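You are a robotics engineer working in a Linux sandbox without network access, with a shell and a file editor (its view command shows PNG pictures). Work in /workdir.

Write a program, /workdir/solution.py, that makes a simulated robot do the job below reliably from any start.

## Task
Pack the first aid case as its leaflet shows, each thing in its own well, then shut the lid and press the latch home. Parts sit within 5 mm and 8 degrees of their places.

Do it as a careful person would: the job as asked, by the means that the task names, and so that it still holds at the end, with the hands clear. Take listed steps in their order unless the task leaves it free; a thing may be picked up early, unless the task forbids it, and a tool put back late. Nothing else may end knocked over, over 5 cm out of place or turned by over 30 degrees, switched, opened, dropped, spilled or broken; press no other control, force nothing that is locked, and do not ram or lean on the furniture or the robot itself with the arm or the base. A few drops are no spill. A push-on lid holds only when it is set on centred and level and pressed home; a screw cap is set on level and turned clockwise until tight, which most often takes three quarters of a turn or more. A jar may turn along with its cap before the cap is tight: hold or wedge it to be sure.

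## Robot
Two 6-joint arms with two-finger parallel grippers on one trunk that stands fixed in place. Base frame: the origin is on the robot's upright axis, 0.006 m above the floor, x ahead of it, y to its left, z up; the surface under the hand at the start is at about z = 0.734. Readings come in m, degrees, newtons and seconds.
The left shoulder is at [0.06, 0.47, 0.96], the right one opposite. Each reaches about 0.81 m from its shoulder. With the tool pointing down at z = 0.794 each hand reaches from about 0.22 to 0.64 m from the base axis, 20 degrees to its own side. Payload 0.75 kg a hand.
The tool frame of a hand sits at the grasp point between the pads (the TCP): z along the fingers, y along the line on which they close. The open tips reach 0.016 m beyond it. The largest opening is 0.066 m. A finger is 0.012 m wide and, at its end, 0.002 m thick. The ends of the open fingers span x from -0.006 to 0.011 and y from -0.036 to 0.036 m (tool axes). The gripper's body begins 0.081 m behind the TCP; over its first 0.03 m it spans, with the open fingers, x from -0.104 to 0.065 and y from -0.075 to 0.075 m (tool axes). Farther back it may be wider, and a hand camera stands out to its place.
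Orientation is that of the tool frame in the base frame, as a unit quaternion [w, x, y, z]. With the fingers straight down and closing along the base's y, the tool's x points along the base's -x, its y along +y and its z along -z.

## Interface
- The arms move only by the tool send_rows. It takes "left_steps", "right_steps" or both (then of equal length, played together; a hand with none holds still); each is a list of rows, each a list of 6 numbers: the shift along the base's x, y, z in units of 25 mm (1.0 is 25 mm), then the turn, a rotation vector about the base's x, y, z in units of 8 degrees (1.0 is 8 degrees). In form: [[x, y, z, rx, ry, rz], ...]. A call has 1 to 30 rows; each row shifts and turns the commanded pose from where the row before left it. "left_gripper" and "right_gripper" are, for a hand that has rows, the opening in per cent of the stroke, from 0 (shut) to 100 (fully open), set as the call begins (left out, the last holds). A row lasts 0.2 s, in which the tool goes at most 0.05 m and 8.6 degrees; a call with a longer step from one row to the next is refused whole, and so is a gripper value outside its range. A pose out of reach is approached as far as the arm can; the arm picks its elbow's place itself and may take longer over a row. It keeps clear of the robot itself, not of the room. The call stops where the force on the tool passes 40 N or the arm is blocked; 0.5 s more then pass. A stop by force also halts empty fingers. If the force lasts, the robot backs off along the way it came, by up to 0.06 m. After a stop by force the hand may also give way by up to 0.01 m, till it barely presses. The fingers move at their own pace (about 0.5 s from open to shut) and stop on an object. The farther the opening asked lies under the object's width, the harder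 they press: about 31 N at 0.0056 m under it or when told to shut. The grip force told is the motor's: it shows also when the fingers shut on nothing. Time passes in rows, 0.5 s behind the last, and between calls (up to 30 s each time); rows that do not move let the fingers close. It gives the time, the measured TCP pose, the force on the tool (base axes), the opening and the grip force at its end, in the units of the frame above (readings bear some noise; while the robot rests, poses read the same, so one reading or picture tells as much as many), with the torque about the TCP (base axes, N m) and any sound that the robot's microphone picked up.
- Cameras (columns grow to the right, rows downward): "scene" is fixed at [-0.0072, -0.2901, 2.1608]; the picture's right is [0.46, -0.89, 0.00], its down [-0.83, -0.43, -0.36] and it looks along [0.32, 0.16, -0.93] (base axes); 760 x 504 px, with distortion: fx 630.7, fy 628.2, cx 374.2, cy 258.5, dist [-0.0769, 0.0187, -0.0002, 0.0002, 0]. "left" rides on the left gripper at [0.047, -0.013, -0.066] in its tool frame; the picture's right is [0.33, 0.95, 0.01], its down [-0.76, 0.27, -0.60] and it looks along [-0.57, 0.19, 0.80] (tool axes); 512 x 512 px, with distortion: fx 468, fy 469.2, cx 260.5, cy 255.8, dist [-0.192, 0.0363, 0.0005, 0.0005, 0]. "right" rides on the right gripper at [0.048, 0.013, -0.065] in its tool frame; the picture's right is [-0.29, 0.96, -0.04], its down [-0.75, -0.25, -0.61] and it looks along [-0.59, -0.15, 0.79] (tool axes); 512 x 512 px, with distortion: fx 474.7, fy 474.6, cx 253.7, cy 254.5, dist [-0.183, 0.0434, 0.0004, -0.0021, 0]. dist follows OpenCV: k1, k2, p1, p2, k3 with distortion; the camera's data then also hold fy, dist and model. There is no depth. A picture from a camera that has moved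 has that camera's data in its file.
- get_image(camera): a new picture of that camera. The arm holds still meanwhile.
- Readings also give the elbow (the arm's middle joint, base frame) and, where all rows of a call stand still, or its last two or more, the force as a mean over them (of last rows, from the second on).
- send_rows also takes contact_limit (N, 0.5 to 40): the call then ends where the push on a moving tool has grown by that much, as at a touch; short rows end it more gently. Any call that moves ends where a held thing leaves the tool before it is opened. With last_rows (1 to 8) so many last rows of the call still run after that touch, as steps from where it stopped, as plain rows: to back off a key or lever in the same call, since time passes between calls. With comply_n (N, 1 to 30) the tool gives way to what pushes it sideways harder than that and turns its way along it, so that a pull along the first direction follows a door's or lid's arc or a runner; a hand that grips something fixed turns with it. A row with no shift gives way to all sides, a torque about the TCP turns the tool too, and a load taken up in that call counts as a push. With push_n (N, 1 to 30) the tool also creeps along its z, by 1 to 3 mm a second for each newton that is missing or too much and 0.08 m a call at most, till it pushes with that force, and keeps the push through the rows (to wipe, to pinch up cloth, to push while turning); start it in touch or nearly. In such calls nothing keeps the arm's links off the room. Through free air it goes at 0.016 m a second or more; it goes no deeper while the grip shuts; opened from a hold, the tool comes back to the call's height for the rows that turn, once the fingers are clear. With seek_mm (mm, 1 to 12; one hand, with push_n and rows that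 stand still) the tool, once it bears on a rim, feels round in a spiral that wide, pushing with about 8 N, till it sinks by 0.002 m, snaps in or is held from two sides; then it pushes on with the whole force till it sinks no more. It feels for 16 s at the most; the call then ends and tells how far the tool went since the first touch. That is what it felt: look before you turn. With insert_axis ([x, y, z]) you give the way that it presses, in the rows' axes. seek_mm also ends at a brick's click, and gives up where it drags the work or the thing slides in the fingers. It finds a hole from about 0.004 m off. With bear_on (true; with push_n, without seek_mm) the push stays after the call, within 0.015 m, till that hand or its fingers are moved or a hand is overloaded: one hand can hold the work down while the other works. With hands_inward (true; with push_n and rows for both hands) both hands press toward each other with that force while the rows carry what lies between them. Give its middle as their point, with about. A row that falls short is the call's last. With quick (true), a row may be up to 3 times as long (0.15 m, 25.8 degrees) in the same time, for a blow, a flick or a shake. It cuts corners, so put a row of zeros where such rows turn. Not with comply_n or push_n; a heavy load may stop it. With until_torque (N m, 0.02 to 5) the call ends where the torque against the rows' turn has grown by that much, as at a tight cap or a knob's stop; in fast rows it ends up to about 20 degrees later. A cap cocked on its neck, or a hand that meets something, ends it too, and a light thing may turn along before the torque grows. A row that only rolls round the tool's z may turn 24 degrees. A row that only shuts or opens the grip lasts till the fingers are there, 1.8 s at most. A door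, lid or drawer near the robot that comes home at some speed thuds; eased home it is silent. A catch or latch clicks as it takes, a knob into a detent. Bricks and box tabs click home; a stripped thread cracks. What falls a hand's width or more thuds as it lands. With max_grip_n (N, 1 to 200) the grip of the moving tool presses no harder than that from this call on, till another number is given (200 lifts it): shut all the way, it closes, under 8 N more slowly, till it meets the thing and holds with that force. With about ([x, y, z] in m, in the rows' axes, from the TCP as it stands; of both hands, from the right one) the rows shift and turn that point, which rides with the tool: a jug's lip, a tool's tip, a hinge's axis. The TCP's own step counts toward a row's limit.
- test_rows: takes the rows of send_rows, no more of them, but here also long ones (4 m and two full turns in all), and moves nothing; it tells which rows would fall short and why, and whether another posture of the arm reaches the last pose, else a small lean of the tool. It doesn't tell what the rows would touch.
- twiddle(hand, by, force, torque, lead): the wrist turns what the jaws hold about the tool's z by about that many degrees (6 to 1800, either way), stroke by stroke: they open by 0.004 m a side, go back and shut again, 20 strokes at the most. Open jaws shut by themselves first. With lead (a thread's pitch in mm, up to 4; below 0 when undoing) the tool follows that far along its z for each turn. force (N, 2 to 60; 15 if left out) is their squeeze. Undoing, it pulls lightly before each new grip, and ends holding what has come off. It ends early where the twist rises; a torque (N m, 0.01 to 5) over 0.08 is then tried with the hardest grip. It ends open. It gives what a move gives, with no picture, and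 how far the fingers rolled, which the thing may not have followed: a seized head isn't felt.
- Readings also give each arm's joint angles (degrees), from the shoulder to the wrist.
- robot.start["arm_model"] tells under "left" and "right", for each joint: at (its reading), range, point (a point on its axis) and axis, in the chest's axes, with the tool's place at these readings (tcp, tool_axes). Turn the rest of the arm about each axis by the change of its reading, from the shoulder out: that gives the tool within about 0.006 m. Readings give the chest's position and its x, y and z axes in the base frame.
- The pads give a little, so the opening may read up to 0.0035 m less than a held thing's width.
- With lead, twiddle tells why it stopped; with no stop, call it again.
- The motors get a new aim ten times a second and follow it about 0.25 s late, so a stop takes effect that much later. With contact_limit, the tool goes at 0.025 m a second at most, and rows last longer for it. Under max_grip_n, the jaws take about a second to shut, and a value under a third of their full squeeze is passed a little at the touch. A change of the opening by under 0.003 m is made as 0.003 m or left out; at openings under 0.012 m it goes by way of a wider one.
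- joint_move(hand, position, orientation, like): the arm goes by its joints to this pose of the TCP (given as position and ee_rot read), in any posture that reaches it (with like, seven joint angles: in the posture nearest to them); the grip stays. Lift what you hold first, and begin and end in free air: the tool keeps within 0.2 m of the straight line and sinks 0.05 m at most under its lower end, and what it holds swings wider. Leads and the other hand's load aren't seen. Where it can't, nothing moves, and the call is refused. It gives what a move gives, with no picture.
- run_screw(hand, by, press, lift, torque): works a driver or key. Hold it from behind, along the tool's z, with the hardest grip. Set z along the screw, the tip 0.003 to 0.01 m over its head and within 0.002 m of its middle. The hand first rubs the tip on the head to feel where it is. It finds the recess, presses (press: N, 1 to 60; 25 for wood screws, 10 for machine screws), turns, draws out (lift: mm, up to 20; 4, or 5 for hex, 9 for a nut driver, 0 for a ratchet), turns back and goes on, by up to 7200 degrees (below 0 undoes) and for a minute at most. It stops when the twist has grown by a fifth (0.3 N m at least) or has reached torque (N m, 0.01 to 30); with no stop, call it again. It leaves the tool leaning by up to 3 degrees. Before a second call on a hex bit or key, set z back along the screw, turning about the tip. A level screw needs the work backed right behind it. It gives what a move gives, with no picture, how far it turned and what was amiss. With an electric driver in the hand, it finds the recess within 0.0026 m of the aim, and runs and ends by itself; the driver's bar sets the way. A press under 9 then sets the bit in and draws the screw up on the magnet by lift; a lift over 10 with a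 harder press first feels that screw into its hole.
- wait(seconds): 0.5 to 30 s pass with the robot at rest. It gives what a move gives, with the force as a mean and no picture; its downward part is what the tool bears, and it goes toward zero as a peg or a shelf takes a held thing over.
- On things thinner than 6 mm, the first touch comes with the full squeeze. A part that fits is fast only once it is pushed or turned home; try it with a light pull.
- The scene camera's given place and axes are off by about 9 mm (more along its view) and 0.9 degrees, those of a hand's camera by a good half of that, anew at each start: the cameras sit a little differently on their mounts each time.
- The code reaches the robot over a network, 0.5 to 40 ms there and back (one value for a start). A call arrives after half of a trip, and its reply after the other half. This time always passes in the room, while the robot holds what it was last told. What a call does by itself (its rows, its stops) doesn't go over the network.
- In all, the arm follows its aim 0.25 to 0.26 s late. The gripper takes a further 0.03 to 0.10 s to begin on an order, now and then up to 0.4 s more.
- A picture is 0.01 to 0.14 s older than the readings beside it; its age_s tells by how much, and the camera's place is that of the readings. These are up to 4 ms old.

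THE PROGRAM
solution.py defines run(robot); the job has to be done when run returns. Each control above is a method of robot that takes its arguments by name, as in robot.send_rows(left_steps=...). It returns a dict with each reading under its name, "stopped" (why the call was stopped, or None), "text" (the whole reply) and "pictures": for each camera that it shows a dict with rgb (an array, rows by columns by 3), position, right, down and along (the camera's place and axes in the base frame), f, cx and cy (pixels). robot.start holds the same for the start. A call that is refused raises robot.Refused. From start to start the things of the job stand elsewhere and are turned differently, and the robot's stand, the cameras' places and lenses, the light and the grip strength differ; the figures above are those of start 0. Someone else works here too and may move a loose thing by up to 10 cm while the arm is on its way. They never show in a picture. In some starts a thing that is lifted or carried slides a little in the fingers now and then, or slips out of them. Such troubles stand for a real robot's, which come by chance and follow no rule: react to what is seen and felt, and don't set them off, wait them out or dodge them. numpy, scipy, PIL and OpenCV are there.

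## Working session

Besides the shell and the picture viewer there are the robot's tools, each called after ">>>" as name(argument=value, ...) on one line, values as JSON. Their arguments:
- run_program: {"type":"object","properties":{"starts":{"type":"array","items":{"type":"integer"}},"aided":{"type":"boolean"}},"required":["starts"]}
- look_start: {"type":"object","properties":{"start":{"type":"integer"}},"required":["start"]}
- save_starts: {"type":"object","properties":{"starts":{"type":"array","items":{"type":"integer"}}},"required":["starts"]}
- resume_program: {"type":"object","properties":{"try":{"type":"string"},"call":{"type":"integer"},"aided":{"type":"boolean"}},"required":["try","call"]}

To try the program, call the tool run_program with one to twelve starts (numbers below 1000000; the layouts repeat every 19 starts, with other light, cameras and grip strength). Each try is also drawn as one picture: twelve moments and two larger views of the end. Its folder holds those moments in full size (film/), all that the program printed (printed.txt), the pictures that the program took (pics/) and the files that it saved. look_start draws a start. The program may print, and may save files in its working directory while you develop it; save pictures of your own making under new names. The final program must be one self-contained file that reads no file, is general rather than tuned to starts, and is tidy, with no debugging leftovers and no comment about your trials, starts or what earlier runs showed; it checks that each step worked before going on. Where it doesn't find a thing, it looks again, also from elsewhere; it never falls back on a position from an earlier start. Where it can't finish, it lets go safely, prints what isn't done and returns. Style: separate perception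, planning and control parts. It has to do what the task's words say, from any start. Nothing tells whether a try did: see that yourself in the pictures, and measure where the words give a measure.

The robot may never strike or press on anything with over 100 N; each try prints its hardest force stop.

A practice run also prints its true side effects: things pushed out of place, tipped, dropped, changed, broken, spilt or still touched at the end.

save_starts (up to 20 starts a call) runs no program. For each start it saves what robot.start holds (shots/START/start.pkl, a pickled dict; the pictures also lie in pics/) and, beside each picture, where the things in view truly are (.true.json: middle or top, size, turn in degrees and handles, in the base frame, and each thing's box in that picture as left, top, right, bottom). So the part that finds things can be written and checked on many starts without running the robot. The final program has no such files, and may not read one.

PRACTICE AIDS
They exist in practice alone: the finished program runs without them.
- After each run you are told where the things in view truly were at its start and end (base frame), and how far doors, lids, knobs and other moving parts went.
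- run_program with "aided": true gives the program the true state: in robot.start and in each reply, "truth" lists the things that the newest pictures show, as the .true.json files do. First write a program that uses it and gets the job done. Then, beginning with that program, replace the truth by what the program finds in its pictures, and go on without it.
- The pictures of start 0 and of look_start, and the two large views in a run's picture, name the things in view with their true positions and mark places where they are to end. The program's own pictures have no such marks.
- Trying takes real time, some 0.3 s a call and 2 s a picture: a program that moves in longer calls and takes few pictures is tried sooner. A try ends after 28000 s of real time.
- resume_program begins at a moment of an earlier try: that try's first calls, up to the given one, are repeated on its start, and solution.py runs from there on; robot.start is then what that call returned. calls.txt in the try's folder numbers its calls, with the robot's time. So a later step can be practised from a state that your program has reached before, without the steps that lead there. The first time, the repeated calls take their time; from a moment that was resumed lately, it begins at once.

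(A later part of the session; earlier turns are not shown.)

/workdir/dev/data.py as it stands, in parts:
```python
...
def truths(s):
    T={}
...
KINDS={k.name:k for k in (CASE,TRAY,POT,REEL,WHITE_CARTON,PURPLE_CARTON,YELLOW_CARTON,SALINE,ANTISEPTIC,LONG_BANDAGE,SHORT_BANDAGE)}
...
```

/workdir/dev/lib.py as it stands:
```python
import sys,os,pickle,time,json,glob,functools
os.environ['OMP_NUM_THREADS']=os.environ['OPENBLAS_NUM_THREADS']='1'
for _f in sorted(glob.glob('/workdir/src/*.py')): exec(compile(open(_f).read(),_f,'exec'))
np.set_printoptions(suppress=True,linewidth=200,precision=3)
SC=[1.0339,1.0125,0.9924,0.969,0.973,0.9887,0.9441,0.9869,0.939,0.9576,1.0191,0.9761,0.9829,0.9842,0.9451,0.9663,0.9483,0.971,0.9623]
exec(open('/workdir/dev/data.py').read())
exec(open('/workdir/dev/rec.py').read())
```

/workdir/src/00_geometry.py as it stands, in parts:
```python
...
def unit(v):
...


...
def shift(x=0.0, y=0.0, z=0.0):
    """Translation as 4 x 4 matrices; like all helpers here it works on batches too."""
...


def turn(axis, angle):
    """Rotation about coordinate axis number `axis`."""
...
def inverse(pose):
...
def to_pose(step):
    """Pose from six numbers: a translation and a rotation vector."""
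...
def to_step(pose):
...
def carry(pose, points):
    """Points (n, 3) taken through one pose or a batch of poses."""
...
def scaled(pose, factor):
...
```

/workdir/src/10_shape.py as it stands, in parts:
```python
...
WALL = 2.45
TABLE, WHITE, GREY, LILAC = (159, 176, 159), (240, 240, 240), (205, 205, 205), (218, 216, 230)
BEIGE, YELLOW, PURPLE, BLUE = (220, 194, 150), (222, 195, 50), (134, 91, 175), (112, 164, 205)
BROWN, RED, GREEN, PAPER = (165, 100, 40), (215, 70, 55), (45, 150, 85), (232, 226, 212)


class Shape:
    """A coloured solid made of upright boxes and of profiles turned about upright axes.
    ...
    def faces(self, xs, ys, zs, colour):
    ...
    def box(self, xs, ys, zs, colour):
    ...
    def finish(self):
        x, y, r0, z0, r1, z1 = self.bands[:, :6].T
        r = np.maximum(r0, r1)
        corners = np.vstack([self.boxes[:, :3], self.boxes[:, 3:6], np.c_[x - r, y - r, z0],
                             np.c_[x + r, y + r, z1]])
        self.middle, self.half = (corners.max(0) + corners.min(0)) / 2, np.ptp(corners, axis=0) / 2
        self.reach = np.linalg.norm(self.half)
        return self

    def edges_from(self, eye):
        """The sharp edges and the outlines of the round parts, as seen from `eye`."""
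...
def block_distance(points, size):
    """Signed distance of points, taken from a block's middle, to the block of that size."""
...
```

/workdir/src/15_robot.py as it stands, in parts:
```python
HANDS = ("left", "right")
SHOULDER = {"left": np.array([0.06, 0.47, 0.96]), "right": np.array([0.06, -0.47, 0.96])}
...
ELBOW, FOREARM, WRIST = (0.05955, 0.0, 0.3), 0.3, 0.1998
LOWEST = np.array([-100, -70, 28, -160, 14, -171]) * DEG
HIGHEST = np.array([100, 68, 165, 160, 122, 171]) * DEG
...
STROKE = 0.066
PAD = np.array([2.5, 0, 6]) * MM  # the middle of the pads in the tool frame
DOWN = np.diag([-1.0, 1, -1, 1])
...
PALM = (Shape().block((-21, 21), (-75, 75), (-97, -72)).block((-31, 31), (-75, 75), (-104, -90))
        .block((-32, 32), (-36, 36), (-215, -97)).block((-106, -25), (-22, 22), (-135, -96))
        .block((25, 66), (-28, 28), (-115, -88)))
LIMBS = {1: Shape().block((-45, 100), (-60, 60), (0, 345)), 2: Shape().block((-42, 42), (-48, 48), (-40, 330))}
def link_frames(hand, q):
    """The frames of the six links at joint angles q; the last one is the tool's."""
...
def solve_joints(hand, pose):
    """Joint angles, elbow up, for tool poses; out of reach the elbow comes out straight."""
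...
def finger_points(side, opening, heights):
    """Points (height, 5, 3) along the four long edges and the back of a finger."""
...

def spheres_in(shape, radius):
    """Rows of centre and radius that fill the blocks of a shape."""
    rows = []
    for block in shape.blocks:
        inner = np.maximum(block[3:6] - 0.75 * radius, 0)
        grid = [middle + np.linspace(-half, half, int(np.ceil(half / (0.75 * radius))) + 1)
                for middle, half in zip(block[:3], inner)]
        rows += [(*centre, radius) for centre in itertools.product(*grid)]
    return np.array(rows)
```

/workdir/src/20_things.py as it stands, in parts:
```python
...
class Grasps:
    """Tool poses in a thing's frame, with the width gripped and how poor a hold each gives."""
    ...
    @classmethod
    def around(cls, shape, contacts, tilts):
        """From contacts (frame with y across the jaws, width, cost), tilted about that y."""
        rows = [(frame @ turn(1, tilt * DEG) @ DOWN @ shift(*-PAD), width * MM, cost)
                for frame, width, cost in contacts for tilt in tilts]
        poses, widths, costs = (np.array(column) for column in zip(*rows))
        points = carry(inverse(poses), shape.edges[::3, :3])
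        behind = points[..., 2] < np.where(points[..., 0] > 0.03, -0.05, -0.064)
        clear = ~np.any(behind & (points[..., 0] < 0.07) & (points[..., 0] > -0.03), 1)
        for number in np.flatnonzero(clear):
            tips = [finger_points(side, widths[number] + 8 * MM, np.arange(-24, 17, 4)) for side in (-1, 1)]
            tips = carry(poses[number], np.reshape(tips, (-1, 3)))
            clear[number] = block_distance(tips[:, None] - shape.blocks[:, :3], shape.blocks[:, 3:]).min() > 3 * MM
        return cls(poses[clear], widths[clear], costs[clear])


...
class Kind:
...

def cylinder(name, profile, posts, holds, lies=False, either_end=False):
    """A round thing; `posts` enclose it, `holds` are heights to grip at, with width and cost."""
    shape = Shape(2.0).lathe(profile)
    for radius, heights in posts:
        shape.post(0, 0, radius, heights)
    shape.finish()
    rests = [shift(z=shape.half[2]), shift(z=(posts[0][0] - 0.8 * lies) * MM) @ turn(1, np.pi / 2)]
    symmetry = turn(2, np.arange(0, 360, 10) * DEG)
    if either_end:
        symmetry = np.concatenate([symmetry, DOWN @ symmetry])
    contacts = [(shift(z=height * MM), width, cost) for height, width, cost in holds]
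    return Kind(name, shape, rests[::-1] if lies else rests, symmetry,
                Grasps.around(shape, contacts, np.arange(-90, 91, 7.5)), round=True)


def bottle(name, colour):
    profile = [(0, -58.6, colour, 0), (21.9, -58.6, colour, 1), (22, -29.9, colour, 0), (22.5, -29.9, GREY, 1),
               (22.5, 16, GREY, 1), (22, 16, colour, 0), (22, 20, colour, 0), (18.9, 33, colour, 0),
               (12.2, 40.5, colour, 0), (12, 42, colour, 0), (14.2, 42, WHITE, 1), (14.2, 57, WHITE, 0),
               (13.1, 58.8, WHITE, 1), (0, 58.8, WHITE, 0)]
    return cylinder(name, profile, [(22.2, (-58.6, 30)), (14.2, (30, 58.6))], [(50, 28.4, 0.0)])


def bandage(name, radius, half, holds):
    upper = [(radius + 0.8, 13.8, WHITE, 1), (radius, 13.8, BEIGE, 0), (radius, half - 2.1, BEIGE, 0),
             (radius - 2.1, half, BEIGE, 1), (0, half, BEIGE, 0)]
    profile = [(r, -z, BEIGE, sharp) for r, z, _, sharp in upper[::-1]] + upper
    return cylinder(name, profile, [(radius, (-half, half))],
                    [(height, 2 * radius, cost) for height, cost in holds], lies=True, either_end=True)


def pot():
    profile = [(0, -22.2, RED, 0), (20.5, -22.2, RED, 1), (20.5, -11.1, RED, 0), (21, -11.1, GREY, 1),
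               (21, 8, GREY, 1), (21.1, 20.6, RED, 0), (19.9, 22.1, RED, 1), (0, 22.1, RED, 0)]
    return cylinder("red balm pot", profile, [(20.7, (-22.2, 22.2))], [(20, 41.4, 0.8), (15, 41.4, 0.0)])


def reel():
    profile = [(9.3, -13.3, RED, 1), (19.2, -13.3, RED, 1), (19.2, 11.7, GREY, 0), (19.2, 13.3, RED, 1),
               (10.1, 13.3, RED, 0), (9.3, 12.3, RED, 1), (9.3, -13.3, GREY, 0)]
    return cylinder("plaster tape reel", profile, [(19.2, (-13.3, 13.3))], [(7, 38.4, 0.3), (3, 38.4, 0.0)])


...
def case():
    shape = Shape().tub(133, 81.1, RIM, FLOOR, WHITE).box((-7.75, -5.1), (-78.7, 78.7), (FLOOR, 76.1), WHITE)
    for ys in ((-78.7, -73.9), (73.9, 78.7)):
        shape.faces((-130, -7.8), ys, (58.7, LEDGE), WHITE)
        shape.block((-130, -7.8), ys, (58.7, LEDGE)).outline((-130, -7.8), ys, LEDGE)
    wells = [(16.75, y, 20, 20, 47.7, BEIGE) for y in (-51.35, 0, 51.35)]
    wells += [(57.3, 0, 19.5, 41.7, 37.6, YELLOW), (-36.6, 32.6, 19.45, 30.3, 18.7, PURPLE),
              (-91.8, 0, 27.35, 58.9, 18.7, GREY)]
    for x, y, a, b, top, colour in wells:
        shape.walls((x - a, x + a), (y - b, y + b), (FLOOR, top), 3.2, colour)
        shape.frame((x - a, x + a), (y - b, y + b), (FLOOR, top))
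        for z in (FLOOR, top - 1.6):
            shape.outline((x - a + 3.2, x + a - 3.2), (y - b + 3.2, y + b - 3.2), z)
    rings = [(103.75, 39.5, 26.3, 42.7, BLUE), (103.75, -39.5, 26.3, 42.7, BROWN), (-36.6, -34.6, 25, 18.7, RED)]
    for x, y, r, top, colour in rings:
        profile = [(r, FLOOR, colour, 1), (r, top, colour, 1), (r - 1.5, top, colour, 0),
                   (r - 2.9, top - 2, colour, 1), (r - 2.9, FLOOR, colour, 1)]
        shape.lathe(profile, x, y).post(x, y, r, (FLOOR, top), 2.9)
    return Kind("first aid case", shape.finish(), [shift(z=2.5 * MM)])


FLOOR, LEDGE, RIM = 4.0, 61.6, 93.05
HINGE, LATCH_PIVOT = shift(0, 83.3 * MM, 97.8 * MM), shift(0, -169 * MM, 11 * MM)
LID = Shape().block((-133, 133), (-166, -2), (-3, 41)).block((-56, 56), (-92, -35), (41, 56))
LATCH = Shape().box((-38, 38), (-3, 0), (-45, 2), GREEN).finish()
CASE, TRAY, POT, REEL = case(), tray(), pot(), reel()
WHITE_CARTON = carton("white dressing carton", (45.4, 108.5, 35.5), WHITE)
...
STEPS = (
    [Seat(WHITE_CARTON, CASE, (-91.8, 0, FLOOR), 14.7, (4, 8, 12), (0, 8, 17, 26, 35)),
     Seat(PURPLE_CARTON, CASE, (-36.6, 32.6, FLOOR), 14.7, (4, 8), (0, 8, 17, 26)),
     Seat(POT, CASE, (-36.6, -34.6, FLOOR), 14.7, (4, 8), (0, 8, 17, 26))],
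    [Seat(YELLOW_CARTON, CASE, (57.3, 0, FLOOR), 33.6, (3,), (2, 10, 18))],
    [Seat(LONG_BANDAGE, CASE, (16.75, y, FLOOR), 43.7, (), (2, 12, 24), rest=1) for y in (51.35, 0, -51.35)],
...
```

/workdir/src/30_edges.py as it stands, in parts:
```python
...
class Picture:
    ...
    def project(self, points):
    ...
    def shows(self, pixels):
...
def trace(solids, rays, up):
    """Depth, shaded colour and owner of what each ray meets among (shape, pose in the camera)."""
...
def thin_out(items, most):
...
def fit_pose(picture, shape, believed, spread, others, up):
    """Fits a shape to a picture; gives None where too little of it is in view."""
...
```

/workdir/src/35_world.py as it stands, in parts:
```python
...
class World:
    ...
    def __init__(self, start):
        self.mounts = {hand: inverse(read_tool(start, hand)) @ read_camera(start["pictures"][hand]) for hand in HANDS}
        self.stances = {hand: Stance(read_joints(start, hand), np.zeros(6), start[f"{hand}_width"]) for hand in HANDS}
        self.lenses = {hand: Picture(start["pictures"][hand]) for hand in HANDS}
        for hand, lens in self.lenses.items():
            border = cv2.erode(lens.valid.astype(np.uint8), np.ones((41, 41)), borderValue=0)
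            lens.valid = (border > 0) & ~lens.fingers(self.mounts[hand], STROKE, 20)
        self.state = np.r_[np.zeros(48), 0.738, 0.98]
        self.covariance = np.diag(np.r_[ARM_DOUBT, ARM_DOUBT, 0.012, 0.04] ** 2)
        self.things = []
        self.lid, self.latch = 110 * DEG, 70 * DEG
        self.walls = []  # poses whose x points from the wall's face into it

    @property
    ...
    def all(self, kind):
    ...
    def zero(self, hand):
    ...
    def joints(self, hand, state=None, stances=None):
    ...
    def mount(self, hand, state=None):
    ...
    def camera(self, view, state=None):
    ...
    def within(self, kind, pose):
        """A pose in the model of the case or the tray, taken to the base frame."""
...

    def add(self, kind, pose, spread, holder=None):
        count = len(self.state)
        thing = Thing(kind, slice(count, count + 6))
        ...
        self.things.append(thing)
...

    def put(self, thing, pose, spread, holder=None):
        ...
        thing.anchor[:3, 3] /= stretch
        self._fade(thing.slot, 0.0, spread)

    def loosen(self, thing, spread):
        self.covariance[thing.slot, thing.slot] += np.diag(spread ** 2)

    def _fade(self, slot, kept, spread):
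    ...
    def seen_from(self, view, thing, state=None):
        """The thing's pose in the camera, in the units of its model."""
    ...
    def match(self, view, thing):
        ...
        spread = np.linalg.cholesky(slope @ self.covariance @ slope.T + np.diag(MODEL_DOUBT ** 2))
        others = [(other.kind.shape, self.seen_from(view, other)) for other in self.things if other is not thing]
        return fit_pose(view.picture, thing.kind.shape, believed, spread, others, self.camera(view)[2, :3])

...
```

View /workdir/tmp/v.png

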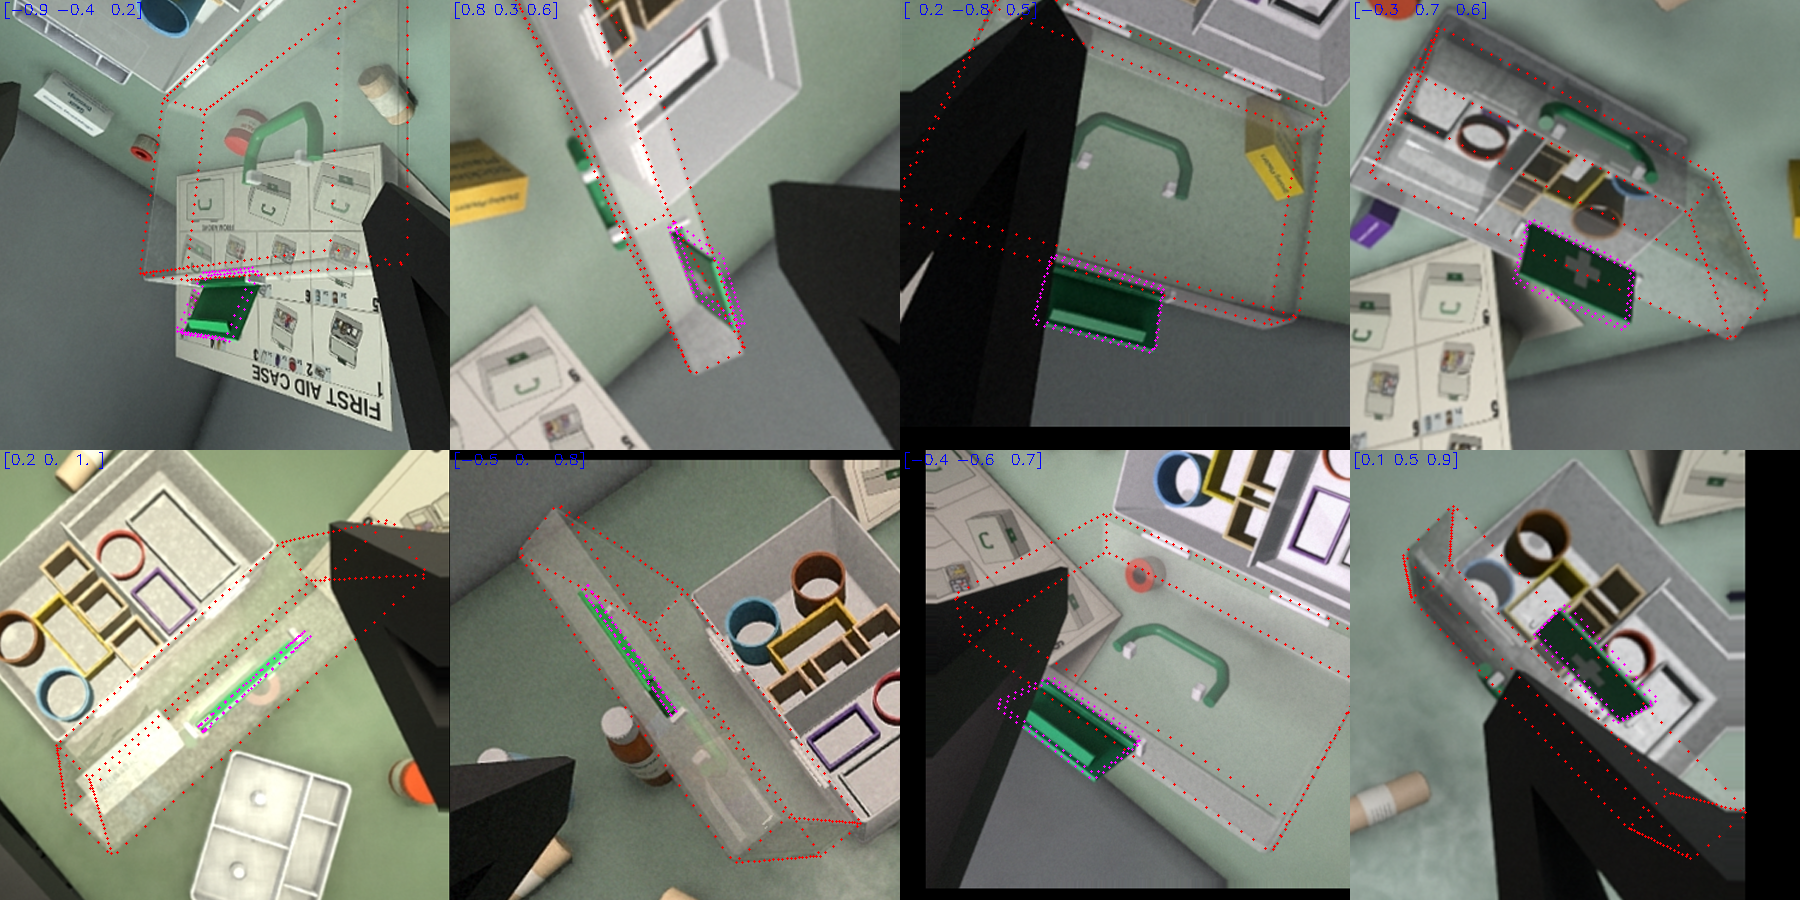

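```bash
cd /workdir && python3 - <<'EOF'
import re
s=open('src/10_shape.py').read()
s=s.replace("BROWN, RED, GREEN, PAPER = (165, 100, 40), (215, 70, 55), (45, 150, 85), (232, 226, 212)\n","BROWN, RED, GREEN, PAPER = (165, 100, 40), (215, 70, 55), (45, 150, 85), (232, 226, 212)\nBLACK = (40, 40, 40)\n")
open('src/10_shape.py','w').write(s)

s=open('src/15_robot.py').read()
s=s.replace("def spheres_in(",'''def hand_shape(opening, scale):
    """The gripper as the cameras see it, in the units of things of that scale."""
    shape, heights = Shape(), np.r_[-72, -52:17:4]
    for side in (-1, 1):
        for section, below in zip(finger_points(side, opening, heights[1:]) / MM, heights):
            low, high = np.r_[section.min(0)[:2], below], section.max(0)
            shape.faces(*np.c_[low, high] / scale, BLACK)
    for block in PALM.blocks / MM / scale:
        shape.faces(*np.c_[block[:3] - block[3:6], block[:3] + block[3:6]], BLACK)
    return shape.finish()


def spheres_in(''')
open('src/15_robot.py','w').write(s)

s=open('src/20_things.py').read()
s=s.replace("def around(cls, shape, contacts, tilts):","def around(cls, shape, contacts, tilts, backs=(0,)):")
s=s.replace('''tilted about that y."""
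        rows = [(frame @ turn(1, tilt * DEG) @ DOWN @ shift(*-PAD), width * MM, cost)
                for frame, width, cost in contacts for tilt in tilts]''','''tilted about that y.

        With `backs` the contact comes that much nearer to the fingertips than the pads' middle.
        """
        rows = [(frame @ turn(1, tilt * DEG) @ DOWN @ shift(*-PAD - back * MM * Z), width * MM, cost + 0.08 * back)
                for frame, width, cost in contacts for tilt in tilts for back in backs]''')
s=s.replace("def cylinder(name, profile, posts, holds, lies=False, either_end=False):","def cylinder(name, profile, posts, holds, backs=(0,), lies=False, either_end=False):")
s=s.replace("np.arange(-90, 91, 7.5)), round=True)","np.arange(-112.5, 113, 7.5), backs), round=True)")
s=s.replace("(posts[0][0] - 0.8 * lies)","(posts[0][0] - 1.2 * lies)")
s=s.replace("for height, cost in holds], lies=True, either_end=True)","for height, cost in holds], (0, 4), True, True)")
s=s.replace("[(50, 28.4, 0.0)])","[(50, 28.4, 0.0), (5, 44.4, 1.0)])")
s=s.replace("[(20, 41.4, 0.8), (15, 41.4, 0.0)])","[(20, 41.4, 0.8), (15, 41.4, 0.0), (5, 41.4, 0.2)])")
s=s.replace("[(7, 38.4, 0.3), (3, 38.4, 0.0)])","[(9, 38.4, 0.3), (4, 38.4, 0.0)], either_end=True)")
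s=s.replace('''    return Kind("first aid case", shape.finish(), [shift(z=2.5 * MM)])''','''    contacts = [(shift(-6.4 * MM, y * MM, 66 * MM) @ turn(2, np.pi / 2), abs(y) / 50) for y in (-40, 0, 40)]
    contacts += [(shift(x * MM, -79.9 * MM, 82 * MM), 1 + abs(x) / 80) for x in (-80, -40, 0, 40, 80)]
    contacts += [(shift(x * MM, y * MM, 82 * MM) @ turn(2, np.pi / 2), 2.0) for x in (-131.8, 131.8) for y in (-40, 0)]
    contacts = [(frame @ turn(2, flip), WALL, cost) for frame, cost in contacts for flip in (0, np.pi)]
    return Kind("first aid case", shape.finish(), [shift(z=2.5 * MM)], squeeze=200.0,
                grasps=Grasps.around(shape, contacts, np.arange(-60, 61, 10)))''')
s=s.replace("shift(0, 83.3 * MM, 97.8 * MM), shift(0, -169 * MM, 11 * MM)","shift(0, 83.6 * MM, 95.5 * MM), shift(0, -169.3 * MM, 10.8 * MM)")
s=s.replace("LID = Shape().block((-133, 133), (-166, -2), (-3, 41)).block((-56, 56), (-92, -35), (41, 56))","LID = Shape().box((-133, 133), (-165, -2.5), (-2.5, 41), WHITE).block((-56, 56), (-92, -35), (41, 56)).finish()")
s=s.replace("box((-38, 38), (-3, 0), (-45, 2), GREEN)","box((-36, 36), (-5.8, -2.5), (-38, 3), GREEN)")
open('src/20_things.py','w').write(s)

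s=open('src/35_world.py').read()
s=s.replace("        self.walls = []  # poses whose x points from the wall's face into it\n","        self.desk = shift(0.57, 0.04)  # the middle of the table, at first with its walls as near as may be\n        self.leaflet = None  # shape and pose\n")
s=s.replace('''    def add(self, kind''','''    def holder_pose(self, seat):
        """The pose of the seat's holder, once that is packed itself."""
        if seat.holder is TRAY and not self.filled(TRAY_SEAT):
            return self.within(CASE, TRAY_SEAT.pose)
        return self.pose(self.first(seat.holder))

    def seat_pose(self, seat):
        return self.holder_pose(seat) @ scaled(seat.pose, self.scale)

    def filled(self, seat):
        return any(thing.seat is seat for thing in self.things)

    def load(self, hand):
        return next((thing for thing in self.things if thing.holder == hand), None)

    def in_hand(self, thing):
        return inverse(self.tool(thing.holder)) @ self.pose(thing)

    def points(self, thing, pose=None, most=150):
        return carry(self.pose(thing) if pose is None else pose, thin_out(thing.kind.shape.skin, most) * self.scale)

    def covers(self):
        """Shape and pose of the lid and of the latch."""
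        if not self.first(CASE):
            return []
        return [(LID, self.within(CASE, lid_pose(self.lid))), (LATCH, self.within(CASE, latch_pose(self.lid, self.latch)))]

    def solids(self, camera, without=(), stances=None):
        """All that can hide a thing from a camera, as shapes with poses in it, in model units."""
        stances = stances or self.stances
        placed = [(thing.kind.shape, self.pose(thing, None, stances)) for thing in self.things if thing not in without]
        placed += [(hand_shape(stances[hand].opening, self.scale), self.tool(hand, None, stances)) for hand in HANDS]
        return [(shape, scaled(inverse(camera) @ pose, 1 / self.scale)) for shape, pose in placed + self.covers()[1:]]

    def add(self, kind''')
s=s.replace('''        self._fade(thing.slot, 0.0, spread)

    def loosen(self, thing, spread):
        self.covariance[thing.slot, thing.slot] += np.diag(spread ** 2)
''','''        self._fade(thing.slot, 0.0, np.zeros(6))
        self.loosen(thing, spread)

    def loosen(self, thing, spread):
        """Allow that the thing has moved; one that is held turns about the pads."""
        root = np.diag(spread)
        if thing.holder in HANDS:
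            root[:3, 3:] = np.cross(root[3:, 3:], thing.anchor[:3, 3] - PAD).T
        self.covariance[thing.slot, thing.slot] += root @ root.T
''')
s=s.replace('''        others = [(other.kind.shape, self.seen_from(view, other)) for other in self.things if other is not thing]
        return fit_pose(view.picture, thing.kind.shape, believed, spread, others, self.camera(view)[2, :3])''','''        camera = self.camera(view)
        return fit_pose(view.picture, thing.kind.shape, believed, spread, self.solids(camera, [thing], view.stances), camera[2, :3])''')
open('src/35_world.py','w').write(s)

s=open('src/10_shape.py').read()
s=s.replace('''        self.reach = np.linalg.norm(self.half)
''','''        self.reach = np.linalg.norm(self.half)
        outlines = [self.edges_from(9 * turn(2, a)[:3, 0])[len(self.edges):] for a in np.arange(4) * np.pi / 4]
        self.skin = np.random.default_rng(0).permutation(np.vstack([self.edges] + outlines)[:, :3])
''')
open('src/10_shape.py','w').write(s)
s=open('src/20_things.py').read()
s=s.rstrip()+'''
TRAY_SEAT = STEPS[4][0]
SEATS = [seat for step in STEPS for seat in step]
DESK = np.array([0.35, 0.6])  # half the table's top


def lid_pose(angle):
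    return HINGE @ turn(0, -np.asarray(angle))


def latch_pose(lid, latch):
    return lid_pose(lid) @ LATCH_PIVOT @ turn(0, -np.asarray(latch))


def leaflet_shape(width):
    """The leaflet's board; it leans back from its lower edge, which lies along y."""
    return Shape(8.0).box((0, 0.75 * width / MM), (-width / 2 / MM, width / 2 / MM), (-4, 0), PAPER).finish()


LEAFLET_LEAN = turn(1, -62 * DEG)


'''
open('src/20_things.py','w').write(s)
EOF
cat > src/50_plan.py <<'EOF'
# ==================================================================================================
# Planning
# ==================================================================================================

FAR = 0.022  # clearances beyond this count as all the same
BIG = 3000
ROOM = (Shape().block((-BIG, BIG), (-BIG, BIG), (-BIG, 0)).block((345, BIG), (-BIG, BIG), (-BIG, BIG))
        .block((-BIG, BIG), (-BIG, -595), (-BIG, BIG)).block((-120, 350), (610, BIG), (0, 25))
        .block((130, 350), (610, BIG), (0, 220)))  # the table, its two walls, the next bench with its gear
STAND = Shape().block((-400, 185), (-600, 600), (0, 835)).block((-60, 60), (-60, 60), (0, 2200))
HAND = Shape().block((-106, 75), (-76, 76), (-215, -60)).block((-30, 33), (-62, 62), (-60, 16))
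PALM_SPHERES = spheres_in(PALM, 11 * MM) + [0, 0, 0, 2 * MM]
LIMB_SPHERES = {link: spheres_in(shape, 40 * MM) for link, shape in LIMBS.items()}


def other_hand(hand):
    return HANDS[hand == "left"]


def travel(a, b):
    """Roughly how far the farthest-moving part of an arm goes between two postures."""
    return np.linalg.norm((a - b) * [0.6, 0.6, 0.42, 0.2, 0.22, 0.11], axis=-1)


def tightness(gap):
    return np.where(gap > 0, 8 * np.exp(-np.abs(gap) / 0.003), np.inf)


class Body:
    """An arm, with what it holds, as small clusters of spheres on its links."""

    SIZE = 24

    def __init__(self, world, hand, opening, load=None, limbs=True):
        fingers = [finger_points(side, opening, np.arange(16, -73, -4.4)) for side in (-1, 1)]
        lens = np.r_[world.mount(hand)[:3, 3] + [3 * MM, 0, -13 * MM], 21 * MM]
        groups = [(5, np.pad(np.reshape(fingers, (-1, 3)), ((0, 0), (0, 1)))), (5, np.vstack([PALM_SPHERES, lens]))]
        if limbs:
            groups += LIMB_SPHERES.items()
        if load is not None:
            groups.append((5, np.pad(load, ((0, 0), (0, 1)))))
        clusters = [(link, cluster) for link, spheres in groups for cluster in self._split(spheres)]
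        self.hand, self.links = hand, np.array([link for link, _ in clusters])
        self.spheres = np.array([cluster for _, cluster in clusters], np.float32)
        centres = self.spheres[..., :3]
        self.middles = (centres.max(1) + centres.min(1)) / 2
        self.reaches = (np.linalg.norm(centres - self.middles[:, None], axis=-1) + self.spheres[..., 3]).max(1)

    @classmethod
    def now(cls, world, hand):
        thing = world.load(hand)
        return cls(world, hand, world.stances[hand].opening, thing and world.points(thing, world.in_hand(thing)))

    def _split(self, spheres):
        if len(spheres) <= self.SIZE:
            return [np.resize(spheres, (self.SIZE, 4))]
        order = np.argsort(spheres[:, np.ptp(spheres[:, :3], axis=0).argmax()])
        return [cluster for half in np.array_split(spheres[order], 2) for cluster in self._split(half)]


class Obstacles:
    """The blocks of shapes, each given with its pose and scale; the table comes first."""

    def __init__(self, world, placed):
        placed = [(ROOM, shift(z=world.table) @ world.desk, 1)] + placed
        self.to_local = np.concatenate([inverse(pose @ shift(*shape.blocks[:, :3].T * scale))
                                        for shape, pose, scale in placed]).astype(np.float32)
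        self.sizes = np.vstack([shape.blocks[:, 3:] * scale for shape, _, scale in placed]).astype(np.float32)

    @classmethod
    def around(cls, world, without=(), arm=None, rises=(0.0,)):
        """The room and the things in it; also an arm, as it stands and as it may rise or sink."""
        placed = [(thing.kind.shape, world.pose(thing)) for thing in world.things
                  if thing not in without and (thing.holder not in HANDS or thing.holder == arm)]
        if world.first(CASE) not in without:
            placed += world.covers()
        placed = [(shape, pose, world.scale) for shape, pose in placed] + [(STAND, np.eye(4), 1)]
        if world.leaflet:
            placed.append((*world.leaflet, 1))
        if arm:
            frames = link_frames(arm, world.joints(arm))
            placed += [(shape, shift(z=rise) @ frames[link], 1) for link, shape in {**LIMBS, 5: HAND}.items() for rise in rises]
        return cls(world, placed)

    def distances(self, points):
        """From each point to each block."""
        local = points.astype(np.float32) @ self.to_local[:, :3, :3].reshape(-1, 3).T
        return block_distance(local.reshape(points.shape[:-1] + (-1, 3)) + self.to_local[:, :3, 3], self.sizes)

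    def room(self, points):
        """From each point to the nearest obstacle other than the table."""
        return self.distances(points)[..., 1:].min(-1)

    def clearance(self, body, postures):
        """The body's least distance from the obstacles, for each row of joint angles or tool pose."""
        result = np.full(len(postures), FAR)
        for first in range(0, len(postures), 100):
            part = postures[first:first + 100]
            frames = link_frames(body.hand, part) if part.ndim == 2 else np.repeat(part[:, None], 6, 1)
            frames = frames.astype(np.float32)[:, body.links]
            rough = self.distances(carry(frames, body.middles[:, None])[:, :, 0]) - body.reaches[:, None]
            row, cluster, block = np.nonzero(rough < FAR)
            spheres = body.spheres[cluster]
            local = carry(self.to_local[block] @ frames[row, cluster], spheres[..., :3])
            gaps = block_distance(local, self.sizes[block, None]) - spheres[..., 3]
            np.minimum.at(result, first + row, gaps.min(1, initial=FAR))
        return result


class MotionPlanner:
    """Postures and ways for one arm at a time."""

    def __init__(self, world):
        self.world = world
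        self.random = np.random.default_rng(0)

    def strain(self, hand, q):
        """How close joint angles come to the ends of their ranges; infinite beyond them."""
        read = q - self.world.zero(hand)
        slack = np.minimum(read - LOWEST, HIGHEST - read) / (np.array([3, 3, 9, 3, 6, 3]) * DEG)
        return np.where(slack.min(-1) > 0, 2 * np.exp(-np.maximum(slack, 0)).sum(-1), np.inf)

    def line(self, hand, start, end):
        """Joint angles along a straight way of the tool."""
        step = to_step(inverse(start) @ end)
        count = 2 + int(max(np.linalg.norm(step[:3]) / 0.012, np.linalg.norm(step[3:]) / (5 * DEG)))
        return solve_joints(hand, start @ to_pose(np.linspace(0, 1, count)[1:, None] * step))

    def way_out(self, body, obstacles, tool, least=0.03):
        """A tool pose in open space with a clear straight way to this one, or None."""
        ways = [carry(turn(2, a * DEG) @ turn(1, b * DEG), Z[None])[0] for b in (12, 30, 55) for a in range(0, 360, 45)]
        ways = np.array([Z, -tool[:3, 2], unit(Z - tool[:3, 2]), unit(Z - tool[2, 1] * tool[:3, 1])] + ways)
        lengths = np.r_[0:20:4, 20:151:10] * MM
        poses = shift(*np.moveaxis(ways[:, None] * lengths[:, None], -1, 0)) @ tool
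        q = solve_joints(body.hand, poses)
        gap = obstacles.clearance(body, q.reshape(-1, 6)).reshape(q.shape[:2])
        barred = (np.abs(q - q[0, 0]).max(-1) > 70 * DEG) | (gap < min(gap[0, 0], 0) - MM)
        risk = np.where(barred, np.inf, np.exp(-np.maximum(gap, -6 * MM) / 0.003))
        strain = self.strain(body.hand, q)
        strain[:, :4] = np.minimum(strain[:, :4], 3)
        cost = (np.cumsum(risk, 1) + 0.1 * np.maximum.accumulate(strain, 1) + lengths
                + 0.3 * (1 - ways[:, 2:]) + 100 * np.maximum(0.019 - gap, 0))
        cost[(lengths < least) | (gap < 0.007)] = np.inf
        return poses[np.unravel_index(cost.argmin(), cost.shape)] if np.isfinite(cost.min()) else None

    def route(self, hand, end):
        """Postures to go through to another one, straight in joint space; None if there is no way."""
        body, start = Body.now(self.world, hand), self.world.joints(hand)
        obstacles = Obstacles.around(self.world, arm=other_hand(hand))
        at_ends = obstacles.clearance(body, np.array([start, end]))

        def clear(a, b):
            way = np.linspace(a, b, 3 + int(travel(a, b) / 0.015))
            needed = [gap - 2 * MM + 0.1 * travel(way, q) for gap, q in zip(at_ends, (start, end))]
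            return np.all(obstacles.clearance(body, way) >= np.minimum(np.minimum(*needed), 0.021))

        if clear(start, end):
            return [end]
        part = self.random.choice([0, 0, 0.25, 0.5, 0.75, 1, 1], (500, 1))
        size = self.random.uniform(0.1, 1, (500, 1)) * DEG
        vias = start + part * (end - start) + size * self.random.normal([0, -25, 5, 0, 0, 0], [15, 15, 22, 15, 20, 15], (500, 6))
        vias = vias[np.isfinite(self.strain(hand, vias))]
        vias = vias[obstacles.clearance(body, vias) >= FAR]
        firsts, lasts = [], []
        for via in vias[np.argsort(travel(vias, start) + travel(vias, end))][:160]:
            first, last = clear(start, via), clear(via, end)
            if first and last:
                return [via, end]
            firsts, lasts = firsts + [via] * int(first), lasts + [via] * int(last)
            if min(len(firsts), len(lasts)) >= 25:
                break
        pairs = sorted(itertools.product(firsts, lasts), key=lambda p: travel(start, p[0]) + travel(*p) + travel(p[1], end))
        return next(([a, b, end] for a, b in pairs[::1 + len(pairs) // 150] if clear(a, b)), None)

    def viewpoints(self, hand, points, distance, near=None, effort=0.25, slant=(0, 50), rises=(0.0,)):
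        """Postures from which the hand's camera sees much of the points, with that share, best first."""
        world, count = self.world, 4000
        lens, points = world.lenses[hand], thin_out(points, 80)
        aims = points[self.random.choice(len(points), (count, 3))].mean(1)
        angles = self.random.uniform([-180, slant[0], -180], [180, slant[1], 180], (count, 3)).T * DEG
        cameras = (shift(*aims.T) @ turn(2, angles[0]) @ turn(1, angles[1]) @ turn(2, angles[2])
                   @ shift(z=distance * self.random.uniform(0.85, 1.6, count)) @ DOWN @ turn(0, -7 * DEG))
        q = solve_joints(hand, cameras @ inverse(world.mount(hand)))
        keep = self.strain(hand, q) < 1.5
        q, cameras = q[keep], cameras[keep]
        local = carry(inverse(cameras), points)
        sharpness = np.minimum(distance / np.linalg.norm(local, axis=-1), 1)
        seen = sharpness * lens.shows(lens.project(local)) * (local[..., 2] > 0.08) / len(points)
        loss = effort * travel(q, world.joints(hand) if near is None else near) + 0.3 * (1 + cameras[:, 2, 2])
        order = np.argsort(loss - seen.sum(1))[:500]
        obstacles = Obstacles.around(world, arm=other_hand(hand), rises=rises)
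        order = order[obstacles.clearance(Body.now(world, hand), q[order]) >= FAR][:60]
        solids = world.solids(np.eye(4))
        del solids[len(world.things) + HANDS.index(hand)]
        veils = [(shape, scaled(pose, 1 / world.scale)) for shape, pose in world.covers()]
        for k in order:
            to_camera = scaled(inverse(cameras[k]), 1 / world.scale)
            for group, through in ((solids, 0.0), (veils, 0.4)):
                depth = trace([(shape, to_camera @ pose) for shape, pose in group], local[k] / local[k, :, 2:], Z)[0]
                seen[k] *= np.where(depth * world.scale > local[k, :, 2] - 3 * MM, 1, through)
        order = order[np.argsort(loss[order] - seen[order].sum(1) / seen[order].sum(1).max(initial=0.2))]
        return [(q[k], seen[k].sum()) for k in order]


EOF
cat > src/55_tasks.py <<'EOF'
PICK_PLAY, PLACE_PLAY = 12 * MM, 5 * MM  # how much wider than a thing the jaws open around it
SET_DOWN = 4.0  # the cost of putting a thing down to take it up again


@dataclass
class Move:
    """One pick and place."""
    thing: Thing
    hand: str
    grip: np.ndarray  # the tool's pose in the thing's frame
    width: float
    goal: object  # a seat, or a pose on the table
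    cost: float
    nudged: tuple = ()  # neighbours that the fingers may push aside


def tool_choices(grasps, symmetry, poses):
    """Pose number, grasp number, tool pose and awkwardness of every hold that points downward."""
    frames = poses[:, None] @ symmetry
    rise, cant = (frames[..., 2, :3] @ grasps.poses[:, :3, axis].T for axis in (2, 1))
    index = pose, twin, grasp = np.nonzero((rise < -0.15) & (np.abs(cant) < 0.4))
    return pose, grasp, frames[pose, twin] @ grasps.poses[grasp], 10 * cant[index] ** 2 + 1 + rise[index]


class Options:
    """All ways for the hands to hold a thing at some poses; clearances are checked on demand."""

    def __init__(self, motion, obstacles, kind, grasps, hands, poses, costs, plays):
        self.motion, self.obstacles, self.kind, self.poses = motion, obstacles, kind, poses
        pose, grasp, tool, cost = tool_choices(grasps, kind.symmetry, poses)
        parts = []
        for hand in hands:
            wrist = tool[:, :3, 3] - WRIST * tool[:, :3, 2]
            k = np.flatnonzero(np.linalg.norm(wrist - SHOULDER[hand], axis=1) < 0.605)
            q, raised = solve_joints(hand, tool[k]), solve_joints(hand, shift(z=0.045) @ tool[k])
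            glance = np.arccos(-tool[k, 2, :3] @ motion.world.mount(hand)[:3, 2])
            total = (np.maximum(motion.strain(hand, q), motion.strain(hand, raised)) + 0.8 * glance ** 2
                     + cost[k] + costs[pose[k]] + grasps.costs[grasp[k]] / 2)
            good = np.isfinite(total) & (np.abs(raised - q).max(1) < 40 * DEG)
            parts.append((k[good], np.full(good.sum(), HANDS.index(hand)), q[good], total[good]))
        k, self.hand, self.q, self.cost = (np.concatenate(column) for column in zip(*parts))
        self.pose, self.tool, self.width = pose[k], tool[k], grasps.widths[grasp[k]]
        self.hold, self.holds = 2 * grasp[k] + self.hand, 2 * len(grasps.poses)
        self.opening = np.minimum(self.width + plays[self.pose], STROKE)
        self.checked = np.zeros(len(k), bool)

    def check(self, ranking, count=300):
        """Add the cost of clearance to the best-ranked options that lack it."""
        waiting = np.flatnonzero(~self.checked & np.isfinite(ranking))
        picks = waiting[np.argsort(ranking[waiting])[:count + self.checked.sum() // 4]]
        for hand, opening in set(zip(self.hand[picks], self.opening[picks])):
            part = picks[(self.hand[picks] == hand) & (self.opening[picks] == opening)]
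            body = Body(self.motion.world, HANDS[hand], opening)
            self.cost[part] += tightness(self.obstacles.clearance(body, self.q[part]))
        self.checked[picks] = True

    def usable(self, k):
        """Is there a way out with the thing? If not, the option is struck off."""
        world = self.motion.world
        load = carry(inverse(self.tool[k]) @ self.poses[self.pose[k]], thin_out(self.kind.shape.skin, 150) * world.scale)
        if self.motion.way_out(Body(world, HANDS[self.hand[k]], self.width[k], load), self.obstacles, self.tool[k]) is None:
            self.cost[k] = np.inf
        return np.isfinite(self.cost[k])

    def cheapest(self, among=True):
        for _ in range(60):
            ranking = np.where(among, self.cost, np.inf)
            if not np.isfinite(ranking).any():
                break
            k = ranking.argmin()
            if not self.checked[k]:
                self.check(ranking)
            elif self.usable(k):
                return k
        return None

    def chain(self, goals):
        """First pick, first place and cost of the cheapest moves from pose 0 to one of the goals."""
        for _ in range(80):
            table = np.full((len(self.poses), self.holds), np.inf)
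            np.minimum.at(table, (self.pose, self.hold), self.cost)
            come, come_holding = self._spread(table, np.arange(len(table)) == 0)
            go, go_holding = self._spread(table, goals)
            picking = come[self.pose] + self.cost + go_holding[self.hold]
            placing = come_holding[self.hold] + self.cost + go[self.pose]
            ranking = np.minimum(picking, placing)
            if not np.isfinite(ranking).any():
                break
            if not self.checked[ranking < ranking.min() + 1e-6].all():
                self.check(ranking)
                continue
            pick = np.where(self.pose == 0, picking, np.inf).argmin()
            place = np.where((self.hold == self.hold[pick]) & (self.pose > 0), placing, np.inf).argmin()
            if self.usable(pick) and self.usable(place):
                return pick, place, picking[pick]
        return None

    @staticmethod
    def _spread(table, ends):
        """Least cost between the ends and each pose, and between them and each hold."""
        poses = np.where(ends, 0, np.inf)
        for _ in range(3):
            holds = (poses[:, None] + table).min(0)
            poses = np.minimum(poses, (holds + table).min(1) + SET_DOWN)
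        return poses, (poses[:, None] + table).min(0)


class PackingPlanner:
    """Decides which hand takes which thing how, and where it puts it."""

    def __init__(self, world, motion):
        self.world, self.motion = world, motion
        self.wrists = {}

    def grasps(self, kind):
        return Grasps(scaled(kind.grasps.poses, self.world.scale), kind.grasps.widths * self.world.scale, kind.grasps.costs)

    def releases(self, goal):
        """The poses at which a thing may be let go for a goal, with their costs and plays."""
        if not isinstance(goal, Seat):
            return goal[None], np.zeros(1), np.full(1, PICK_PLAY)
        poses, costs = goal.releases()
        return self.world.holder_pose(goal) @ scaled(poses, self.world.scale), costs, np.full(len(costs), PLACE_PLAY)

    def spots(self, thing, obstacles, rests):
        """Free poses for a thing on the table, within reach of either hand or of both."""
        world, kind = self.world, thing.kind
        grid = np.mgrid[-0.31:0.2:0.015, -0.55:0.5:0.015, 0:1].reshape(3, -1).T
        places = carry(shift(z=world.table) @ world.desk, grid)
        low, high = (obstacles.room(places + height * Z) for height in (0.02, 0.11))
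        low = np.minimum(low, DESK[0] + grid[:, 0] + 0.01) - np.sort(kind.shape.half)[1]
        free = np.where(low > 0.012, np.minimum(low, 0.06) / 0.06 + np.minimum(high, 0.12) / 0.24, -np.inf)
        spans = [np.linalg.norm((places - SHOULDER[hand])[:, :2], axis=1) for hand in HANDS]
        left, right = (np.maximum(np.abs(span - 0.42) - 0.12, 0) ** 2 / 0.12 ** 2 for span in spans)
        chosen = []
        for stretch, count in ((left + right, 5), (left + 0.04 * right, 2), (right + 0.04 * left, 2)):
            for _ in range(count):
                chosen.append(places[np.argmax(free - stretch)])
                free[np.linalg.norm(places - chosen[-1], axis=1) < 0.05] = -np.inf
        poses = []
        for rest in rests:
            turns = [0] if kind.round and rest[2, 2] > 0.5 else range(0, 360 if kind is TRAY else 180, 30)
            poses += [shift(*place) @ turn(2, a * DEG) @ scaled(rest, world.scale) for place in chosen for a in turns]
        points = world.points(thing, np.array(poses), 40)
        on_desk = np.all(np.abs(carry(inverse(world.desk), points)[..., :2]) < DESK - 0.015, (1, 2))
        return np.array(poses)[on_desk & (obstacles.room(points).min(1) > 0.012)]

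    def _move(self, thing, stops, goals, seat=None, nudged=()):
        """The first move of the best chain, by way of any stops, to one of the goals."""
        poses, costs, plays = goals
        here, first = self.world.pose(thing), 1 + len(stops)
        options = Options(self.motion, Obstacles.around(self.world, [thing, *nudged]), thing.kind,
                          self.grasps(thing.kind), HANDS, np.array([here, *stops, *poses]),
                          np.r_[np.zeros(first), costs], np.r_[np.full(first, PICK_PLAY), plays])
        found = options.chain(np.arange(len(options.poses)) >= first)
        if found is None:
            return None
        pick, place, cost = found
        goal = seat if seat and options.pose[place] >= first else options.poses[options.pose[place]]
        return Move(thing, HANDS[options.hand[pick]], inverse(here) @ options.tool[pick], options.width[pick], goal, cost, nudged)

    def towards(self, thing, seat, nudged=()):
        """The next move that brings a thing nearer to its seat, or None."""
        move = self._move(thing, [], self.releases(seat), seat, nudged)
        for rests in (thing.kind.rests[:1], thing.kind.rests):
            if move and move.cost < (12 if len(rests) == 1 else 40):
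                break
            stops = self.spots(thing, Obstacles.around(self.world, [thing]), rests)
            move = self._move(thing, stops, self.releases(seat), seat, nudged) or move
        return move

    def aside(self, thing, obstacles, case):
        """A move of a thing to a free spot, if it can be within reach of the hand nearest the case."""
        poses = self.spots(thing, obstacles, thing.kind.rests[:1])
        shoulder = SHOULDER["left" if case[1, 3] > 0 else "right"]
        costs = SET_DOWN * np.clip((np.linalg.norm((poses[:, :3, 3] - shoulder)[:, :2], axis=1) - 0.6) / 0.1, 0, 1)
        return self._move(thing, [], (poses, costs, np.full(len(poses), PICK_PLAY)))

    def placing(self, thing, width, goal):
        """Where to let go of a held thing, given how it sits in the hand; None if it can't be done."""
        grasp = Grasps(inverse(self.world.in_hand(thing))[None], np.array([width]), np.zeros(1))
        options = Options(self.motion, Obstacles.around(self.world), thing.kind, grasp, [thing.holder], *self.releases(goal))
        k = options.cheapest()
        return None if k is None else options.tool[k] @ self.world.in_hand(thing)

    def _wrists(self, seat):
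        """Places of the wrist in the case's frame from which a seat can be filled, with their costs."""
        if seat not in self.wrists:
            world, grasps = self.world, self.grasps(seat.kind)
            poses, costs, _ = self.releases(seat)
            placed = [(CASE.shape, world.within(CASE, np.eye(4)))] + world.covers()
            placed += [(other.kind.shape, world.seat_pose(other)) for other in SEATS[:SEATS.index(seat)]]
            obstacles = Obstacles(world, [(shape, pose, world.scale) for shape, pose in placed])
            _, grasp, tool, _ = tool_choices(grasps, seat.kind.symmetry, np.array(seat.kind.rests[:1]))
            picking = np.full(len(grasps.poses), np.inf)
            np.minimum.at(picking, grasp, (np.arccos(np.minimum(-tool[:, 2, 2], 1)) / (45 * DEG)) ** 4)
            pose, grasp, tool, cost = tool_choices(grasps, seat.kind.symmetry, poses)
            cost = cost + costs[pose] + grasps.costs[grasp] + picking[grasp]
            some = np.argsort(cost + self.motion.random.uniform(0, 25, len(cost)))[:7000]
            tool, cost, widths = tool[some], cost[some], grasps.widths[grasp[some]]
            for width in np.unique(widths):
                body = Body(world, "left", width + PLACE_PLAY, limbs=False)
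                cost[widths == width] += tightness(obstacles.clearance(body, tool[widths == width]))
            order = np.argsort(cost)[:np.isfinite(cost).sum()]
            wrists = (inverse(placed[0][1]) @ tool[order] @ shift(z=-WRIST))[:, :3, 3]
            keep = np.unique(np.round(wrists / 0.02), axis=0, return_index=True)[1]
            self.wrists[seat] = wrists[keep], cost[order][keep]
        return self.wrists[seat]

    def case_costs(self, poses):
        """For each pose of the case, roughly what it would cost to fill its empty seats."""
        world, total = self.world, np.zeros(len(poses))
        loose = [thing for thing in world.things if not thing.seat]
        for seat in SEATS:
            thing = next((thing for thing in loose if thing.kind is seat.kind), None)
            if world.filled(seat) or not thing:
                continue
            loose.remove(thing)
            wrists, costs = self._wrists(seat)
            best = np.full(len(poses), 40.0)
            for hand in HANDS:
                span = np.linalg.norm(carry(poses, wrists) + 0.03 * Z - SHOULDER[hand], axis=-1)
                cost = (costs + np.exp(np.minimum(span - 0.588, 0.1) / 0.008)).min(1, initial=40)
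                fetch = np.linalg.norm((world.pose(thing)[:3, 3] - SHOULDER[hand])[:2])
                best = np.minimum(best, cost + cost ** 2 / 12 + SET_DOWN * np.clip((fetch - 0.62) / 0.1, 0, 1))
            total += best
        return total

    def case_move(self):
        """A slide of the case to where it is easier to pack, or a move that clears the way for it.

        None if the case is best left where it is.
        """
        world, case = self.world, self.world.first(CASE)
        here = world.pose(case)
        dx, dy, spin = np.mgrid[-0.22:0.05:0.02, -0.24:0.25:0.02, -24:25:12].reshape(3, -1)
        steps = np.c_[np.c_[dx, dy, 0 * dx] @ here[:3, :3], 0 * dx, 0 * dx, spin * DEG]
        gain = self.case_costs(here[None]) - self.case_costs(here @ to_pose(steps)) - 7 - 15 * np.hypot(dx, dy) - 0.06 * np.abs(spin)
        loose = [thing for thing in world.things if thing is not case and not thing.seat]
        placed = [(shape, pose, world.scale) for shape, pose in [(CASE_BULK, here)] + world.covers()]
        outline = np.vstack([carry(pose, thin_out(shape.skin, 60) * scale) for shape, pose, scale in placed])
        fixed, bulk = Obstacles.around(world, world.things), Obstacles(world, placed)
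        points = np.array([world.points(thing, most=40) for thing in loose]).reshape(-1, 40, 3)
        plans = []
        for k in np.argsort(-gain)[:min((gain > 0).sum(), 600)]:
            way = here @ to_pose(np.linspace(0, 1, 7)[:, None] * steps[k]) @ inverse(here)
            if fixed.room(carry(way[2::2], outline)).min() < 0.025 or carry(inverse(world.desk) @ way[-1], outline[:60])[:, 0].min() < 0.02 - DESK[0]:
                continue
            gaps = bulk.distances(carry(inverse(way)[:, None], points))[..., len(ROOM.blocks):].min((2, 3))
            needed = np.minimum(gaps[0] - 3 * MM, np.r_[[0.012] * 6, 0.03][:, None])
            blockers = [thing for thing, close in zip(loose, (gaps < needed).any(0)) if close]
            plans.append((gain[k] - SET_DOWN * len(blockers), way, blockers))
        stuck = []
        for worth, way, blockers in sorted(plans, key=lambda plan: -plan[0])[:60]:
            move = worth > 0 and not set(blockers) & set(stuck) and self._slide(case, way[::3] @ here)
            if move and blockers:
                obstacles = Obstacles.around(world, blockers[:1], extra=[(shape, step @ pose, scale) for shape, pose, scale in placed for step in way[2::2]])
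                move = self.aside(blockers[0], obstacles, move.goal)
                stuck += blockers[:1]
            if move:
                return move
        return None

    def _slide(self, case, poses):
        """The hold by which one hand can slide the case through the poses."""
        options = Options(self.motion, Obstacles.around(self.world), CASE, self.grasps(CASE), HANDS, poses,
                          np.zeros(len(poses)), np.full(len(poses), PICK_PLAY))
        options.check(np.where(options.pose == 0, options.cost, np.inf), 2000)
        options.obstacles = Obstacles.around(self.world, [thing for thing in self.world.things if thing is case or thing.seat])
        options.check(options.cost, 2000)
        table = np.full((len(poses), options.holds), np.inf)
        table[options.pose, options.hold] = options.cost
        ranking = np.where(options.pose == 0, table.sum(0)[options.hold], np.inf)
        if not np.isfinite(ranking).any():
            return None
        k = ranking.argmin()
        return Move(case, HANDS[options.hand[k]], inverse(poses[0]) @ options.tool[k], options.width[k], poses[-1], ranking[k])


EOF
python3 - <<'EOF'
s=open('/workdir/src/50_plan.py').read()
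s=s.replace("arm=None, rises=(0.0,)):\n        \"\"\"The room","arm=None, rises=(0.0,), extra=()):\n        \"\"\"The room").replace("+ [(STAND, np.eye(4), 1)]","+ [(STAND, np.eye(4), 1), *extra]")
open('/workdir/src/50_plan.py','w').write(s)
s=open('/workdir/src/20_things.py').read()
s=s.replace("CASE, TRAY, POT, REEL =","CASE_BULK = Shape().box((-133, 133), (-88, 88), (-2, RIM), WHITE).finish()\nCASE, TRAY, POT, REEL =")
open('/workdir/src/20_things.py','w').write(s)
EOF
python3 - <<'EOF'
exec(open('/workdir/dev/lib.py').read())
print({k.name:len(k.grasps.poses) for k in KINDS.values()})
print([ (s,sum(t['name'] in KINDS for t in truths(s))) for s in range(19)])
EOF
```

```text
{'first aid case': 214, 'lift out tray': 130, 'red balm pot': 93, 'plaster tape reel': 62, 'white dressing carton': 537, 'purple lozenge carton': 348, 'yellow plaster carton': 423, 'small saline bottle': 58, 'small antiseptic bottle': 58, 'long crepe bandage': 186, 'short crepe bandage': 186}
[(0, 14), (1, 14), (2, 14), (3, 13), (4, 14), (5, 14), (6, 14), (7, 14), (8, 14), (9, 14), (10, 14), (11, 14), (12, 14), (13, 14), (14, 14), (15, 14), (16, 14), (17, 14), (18, 14)]
```

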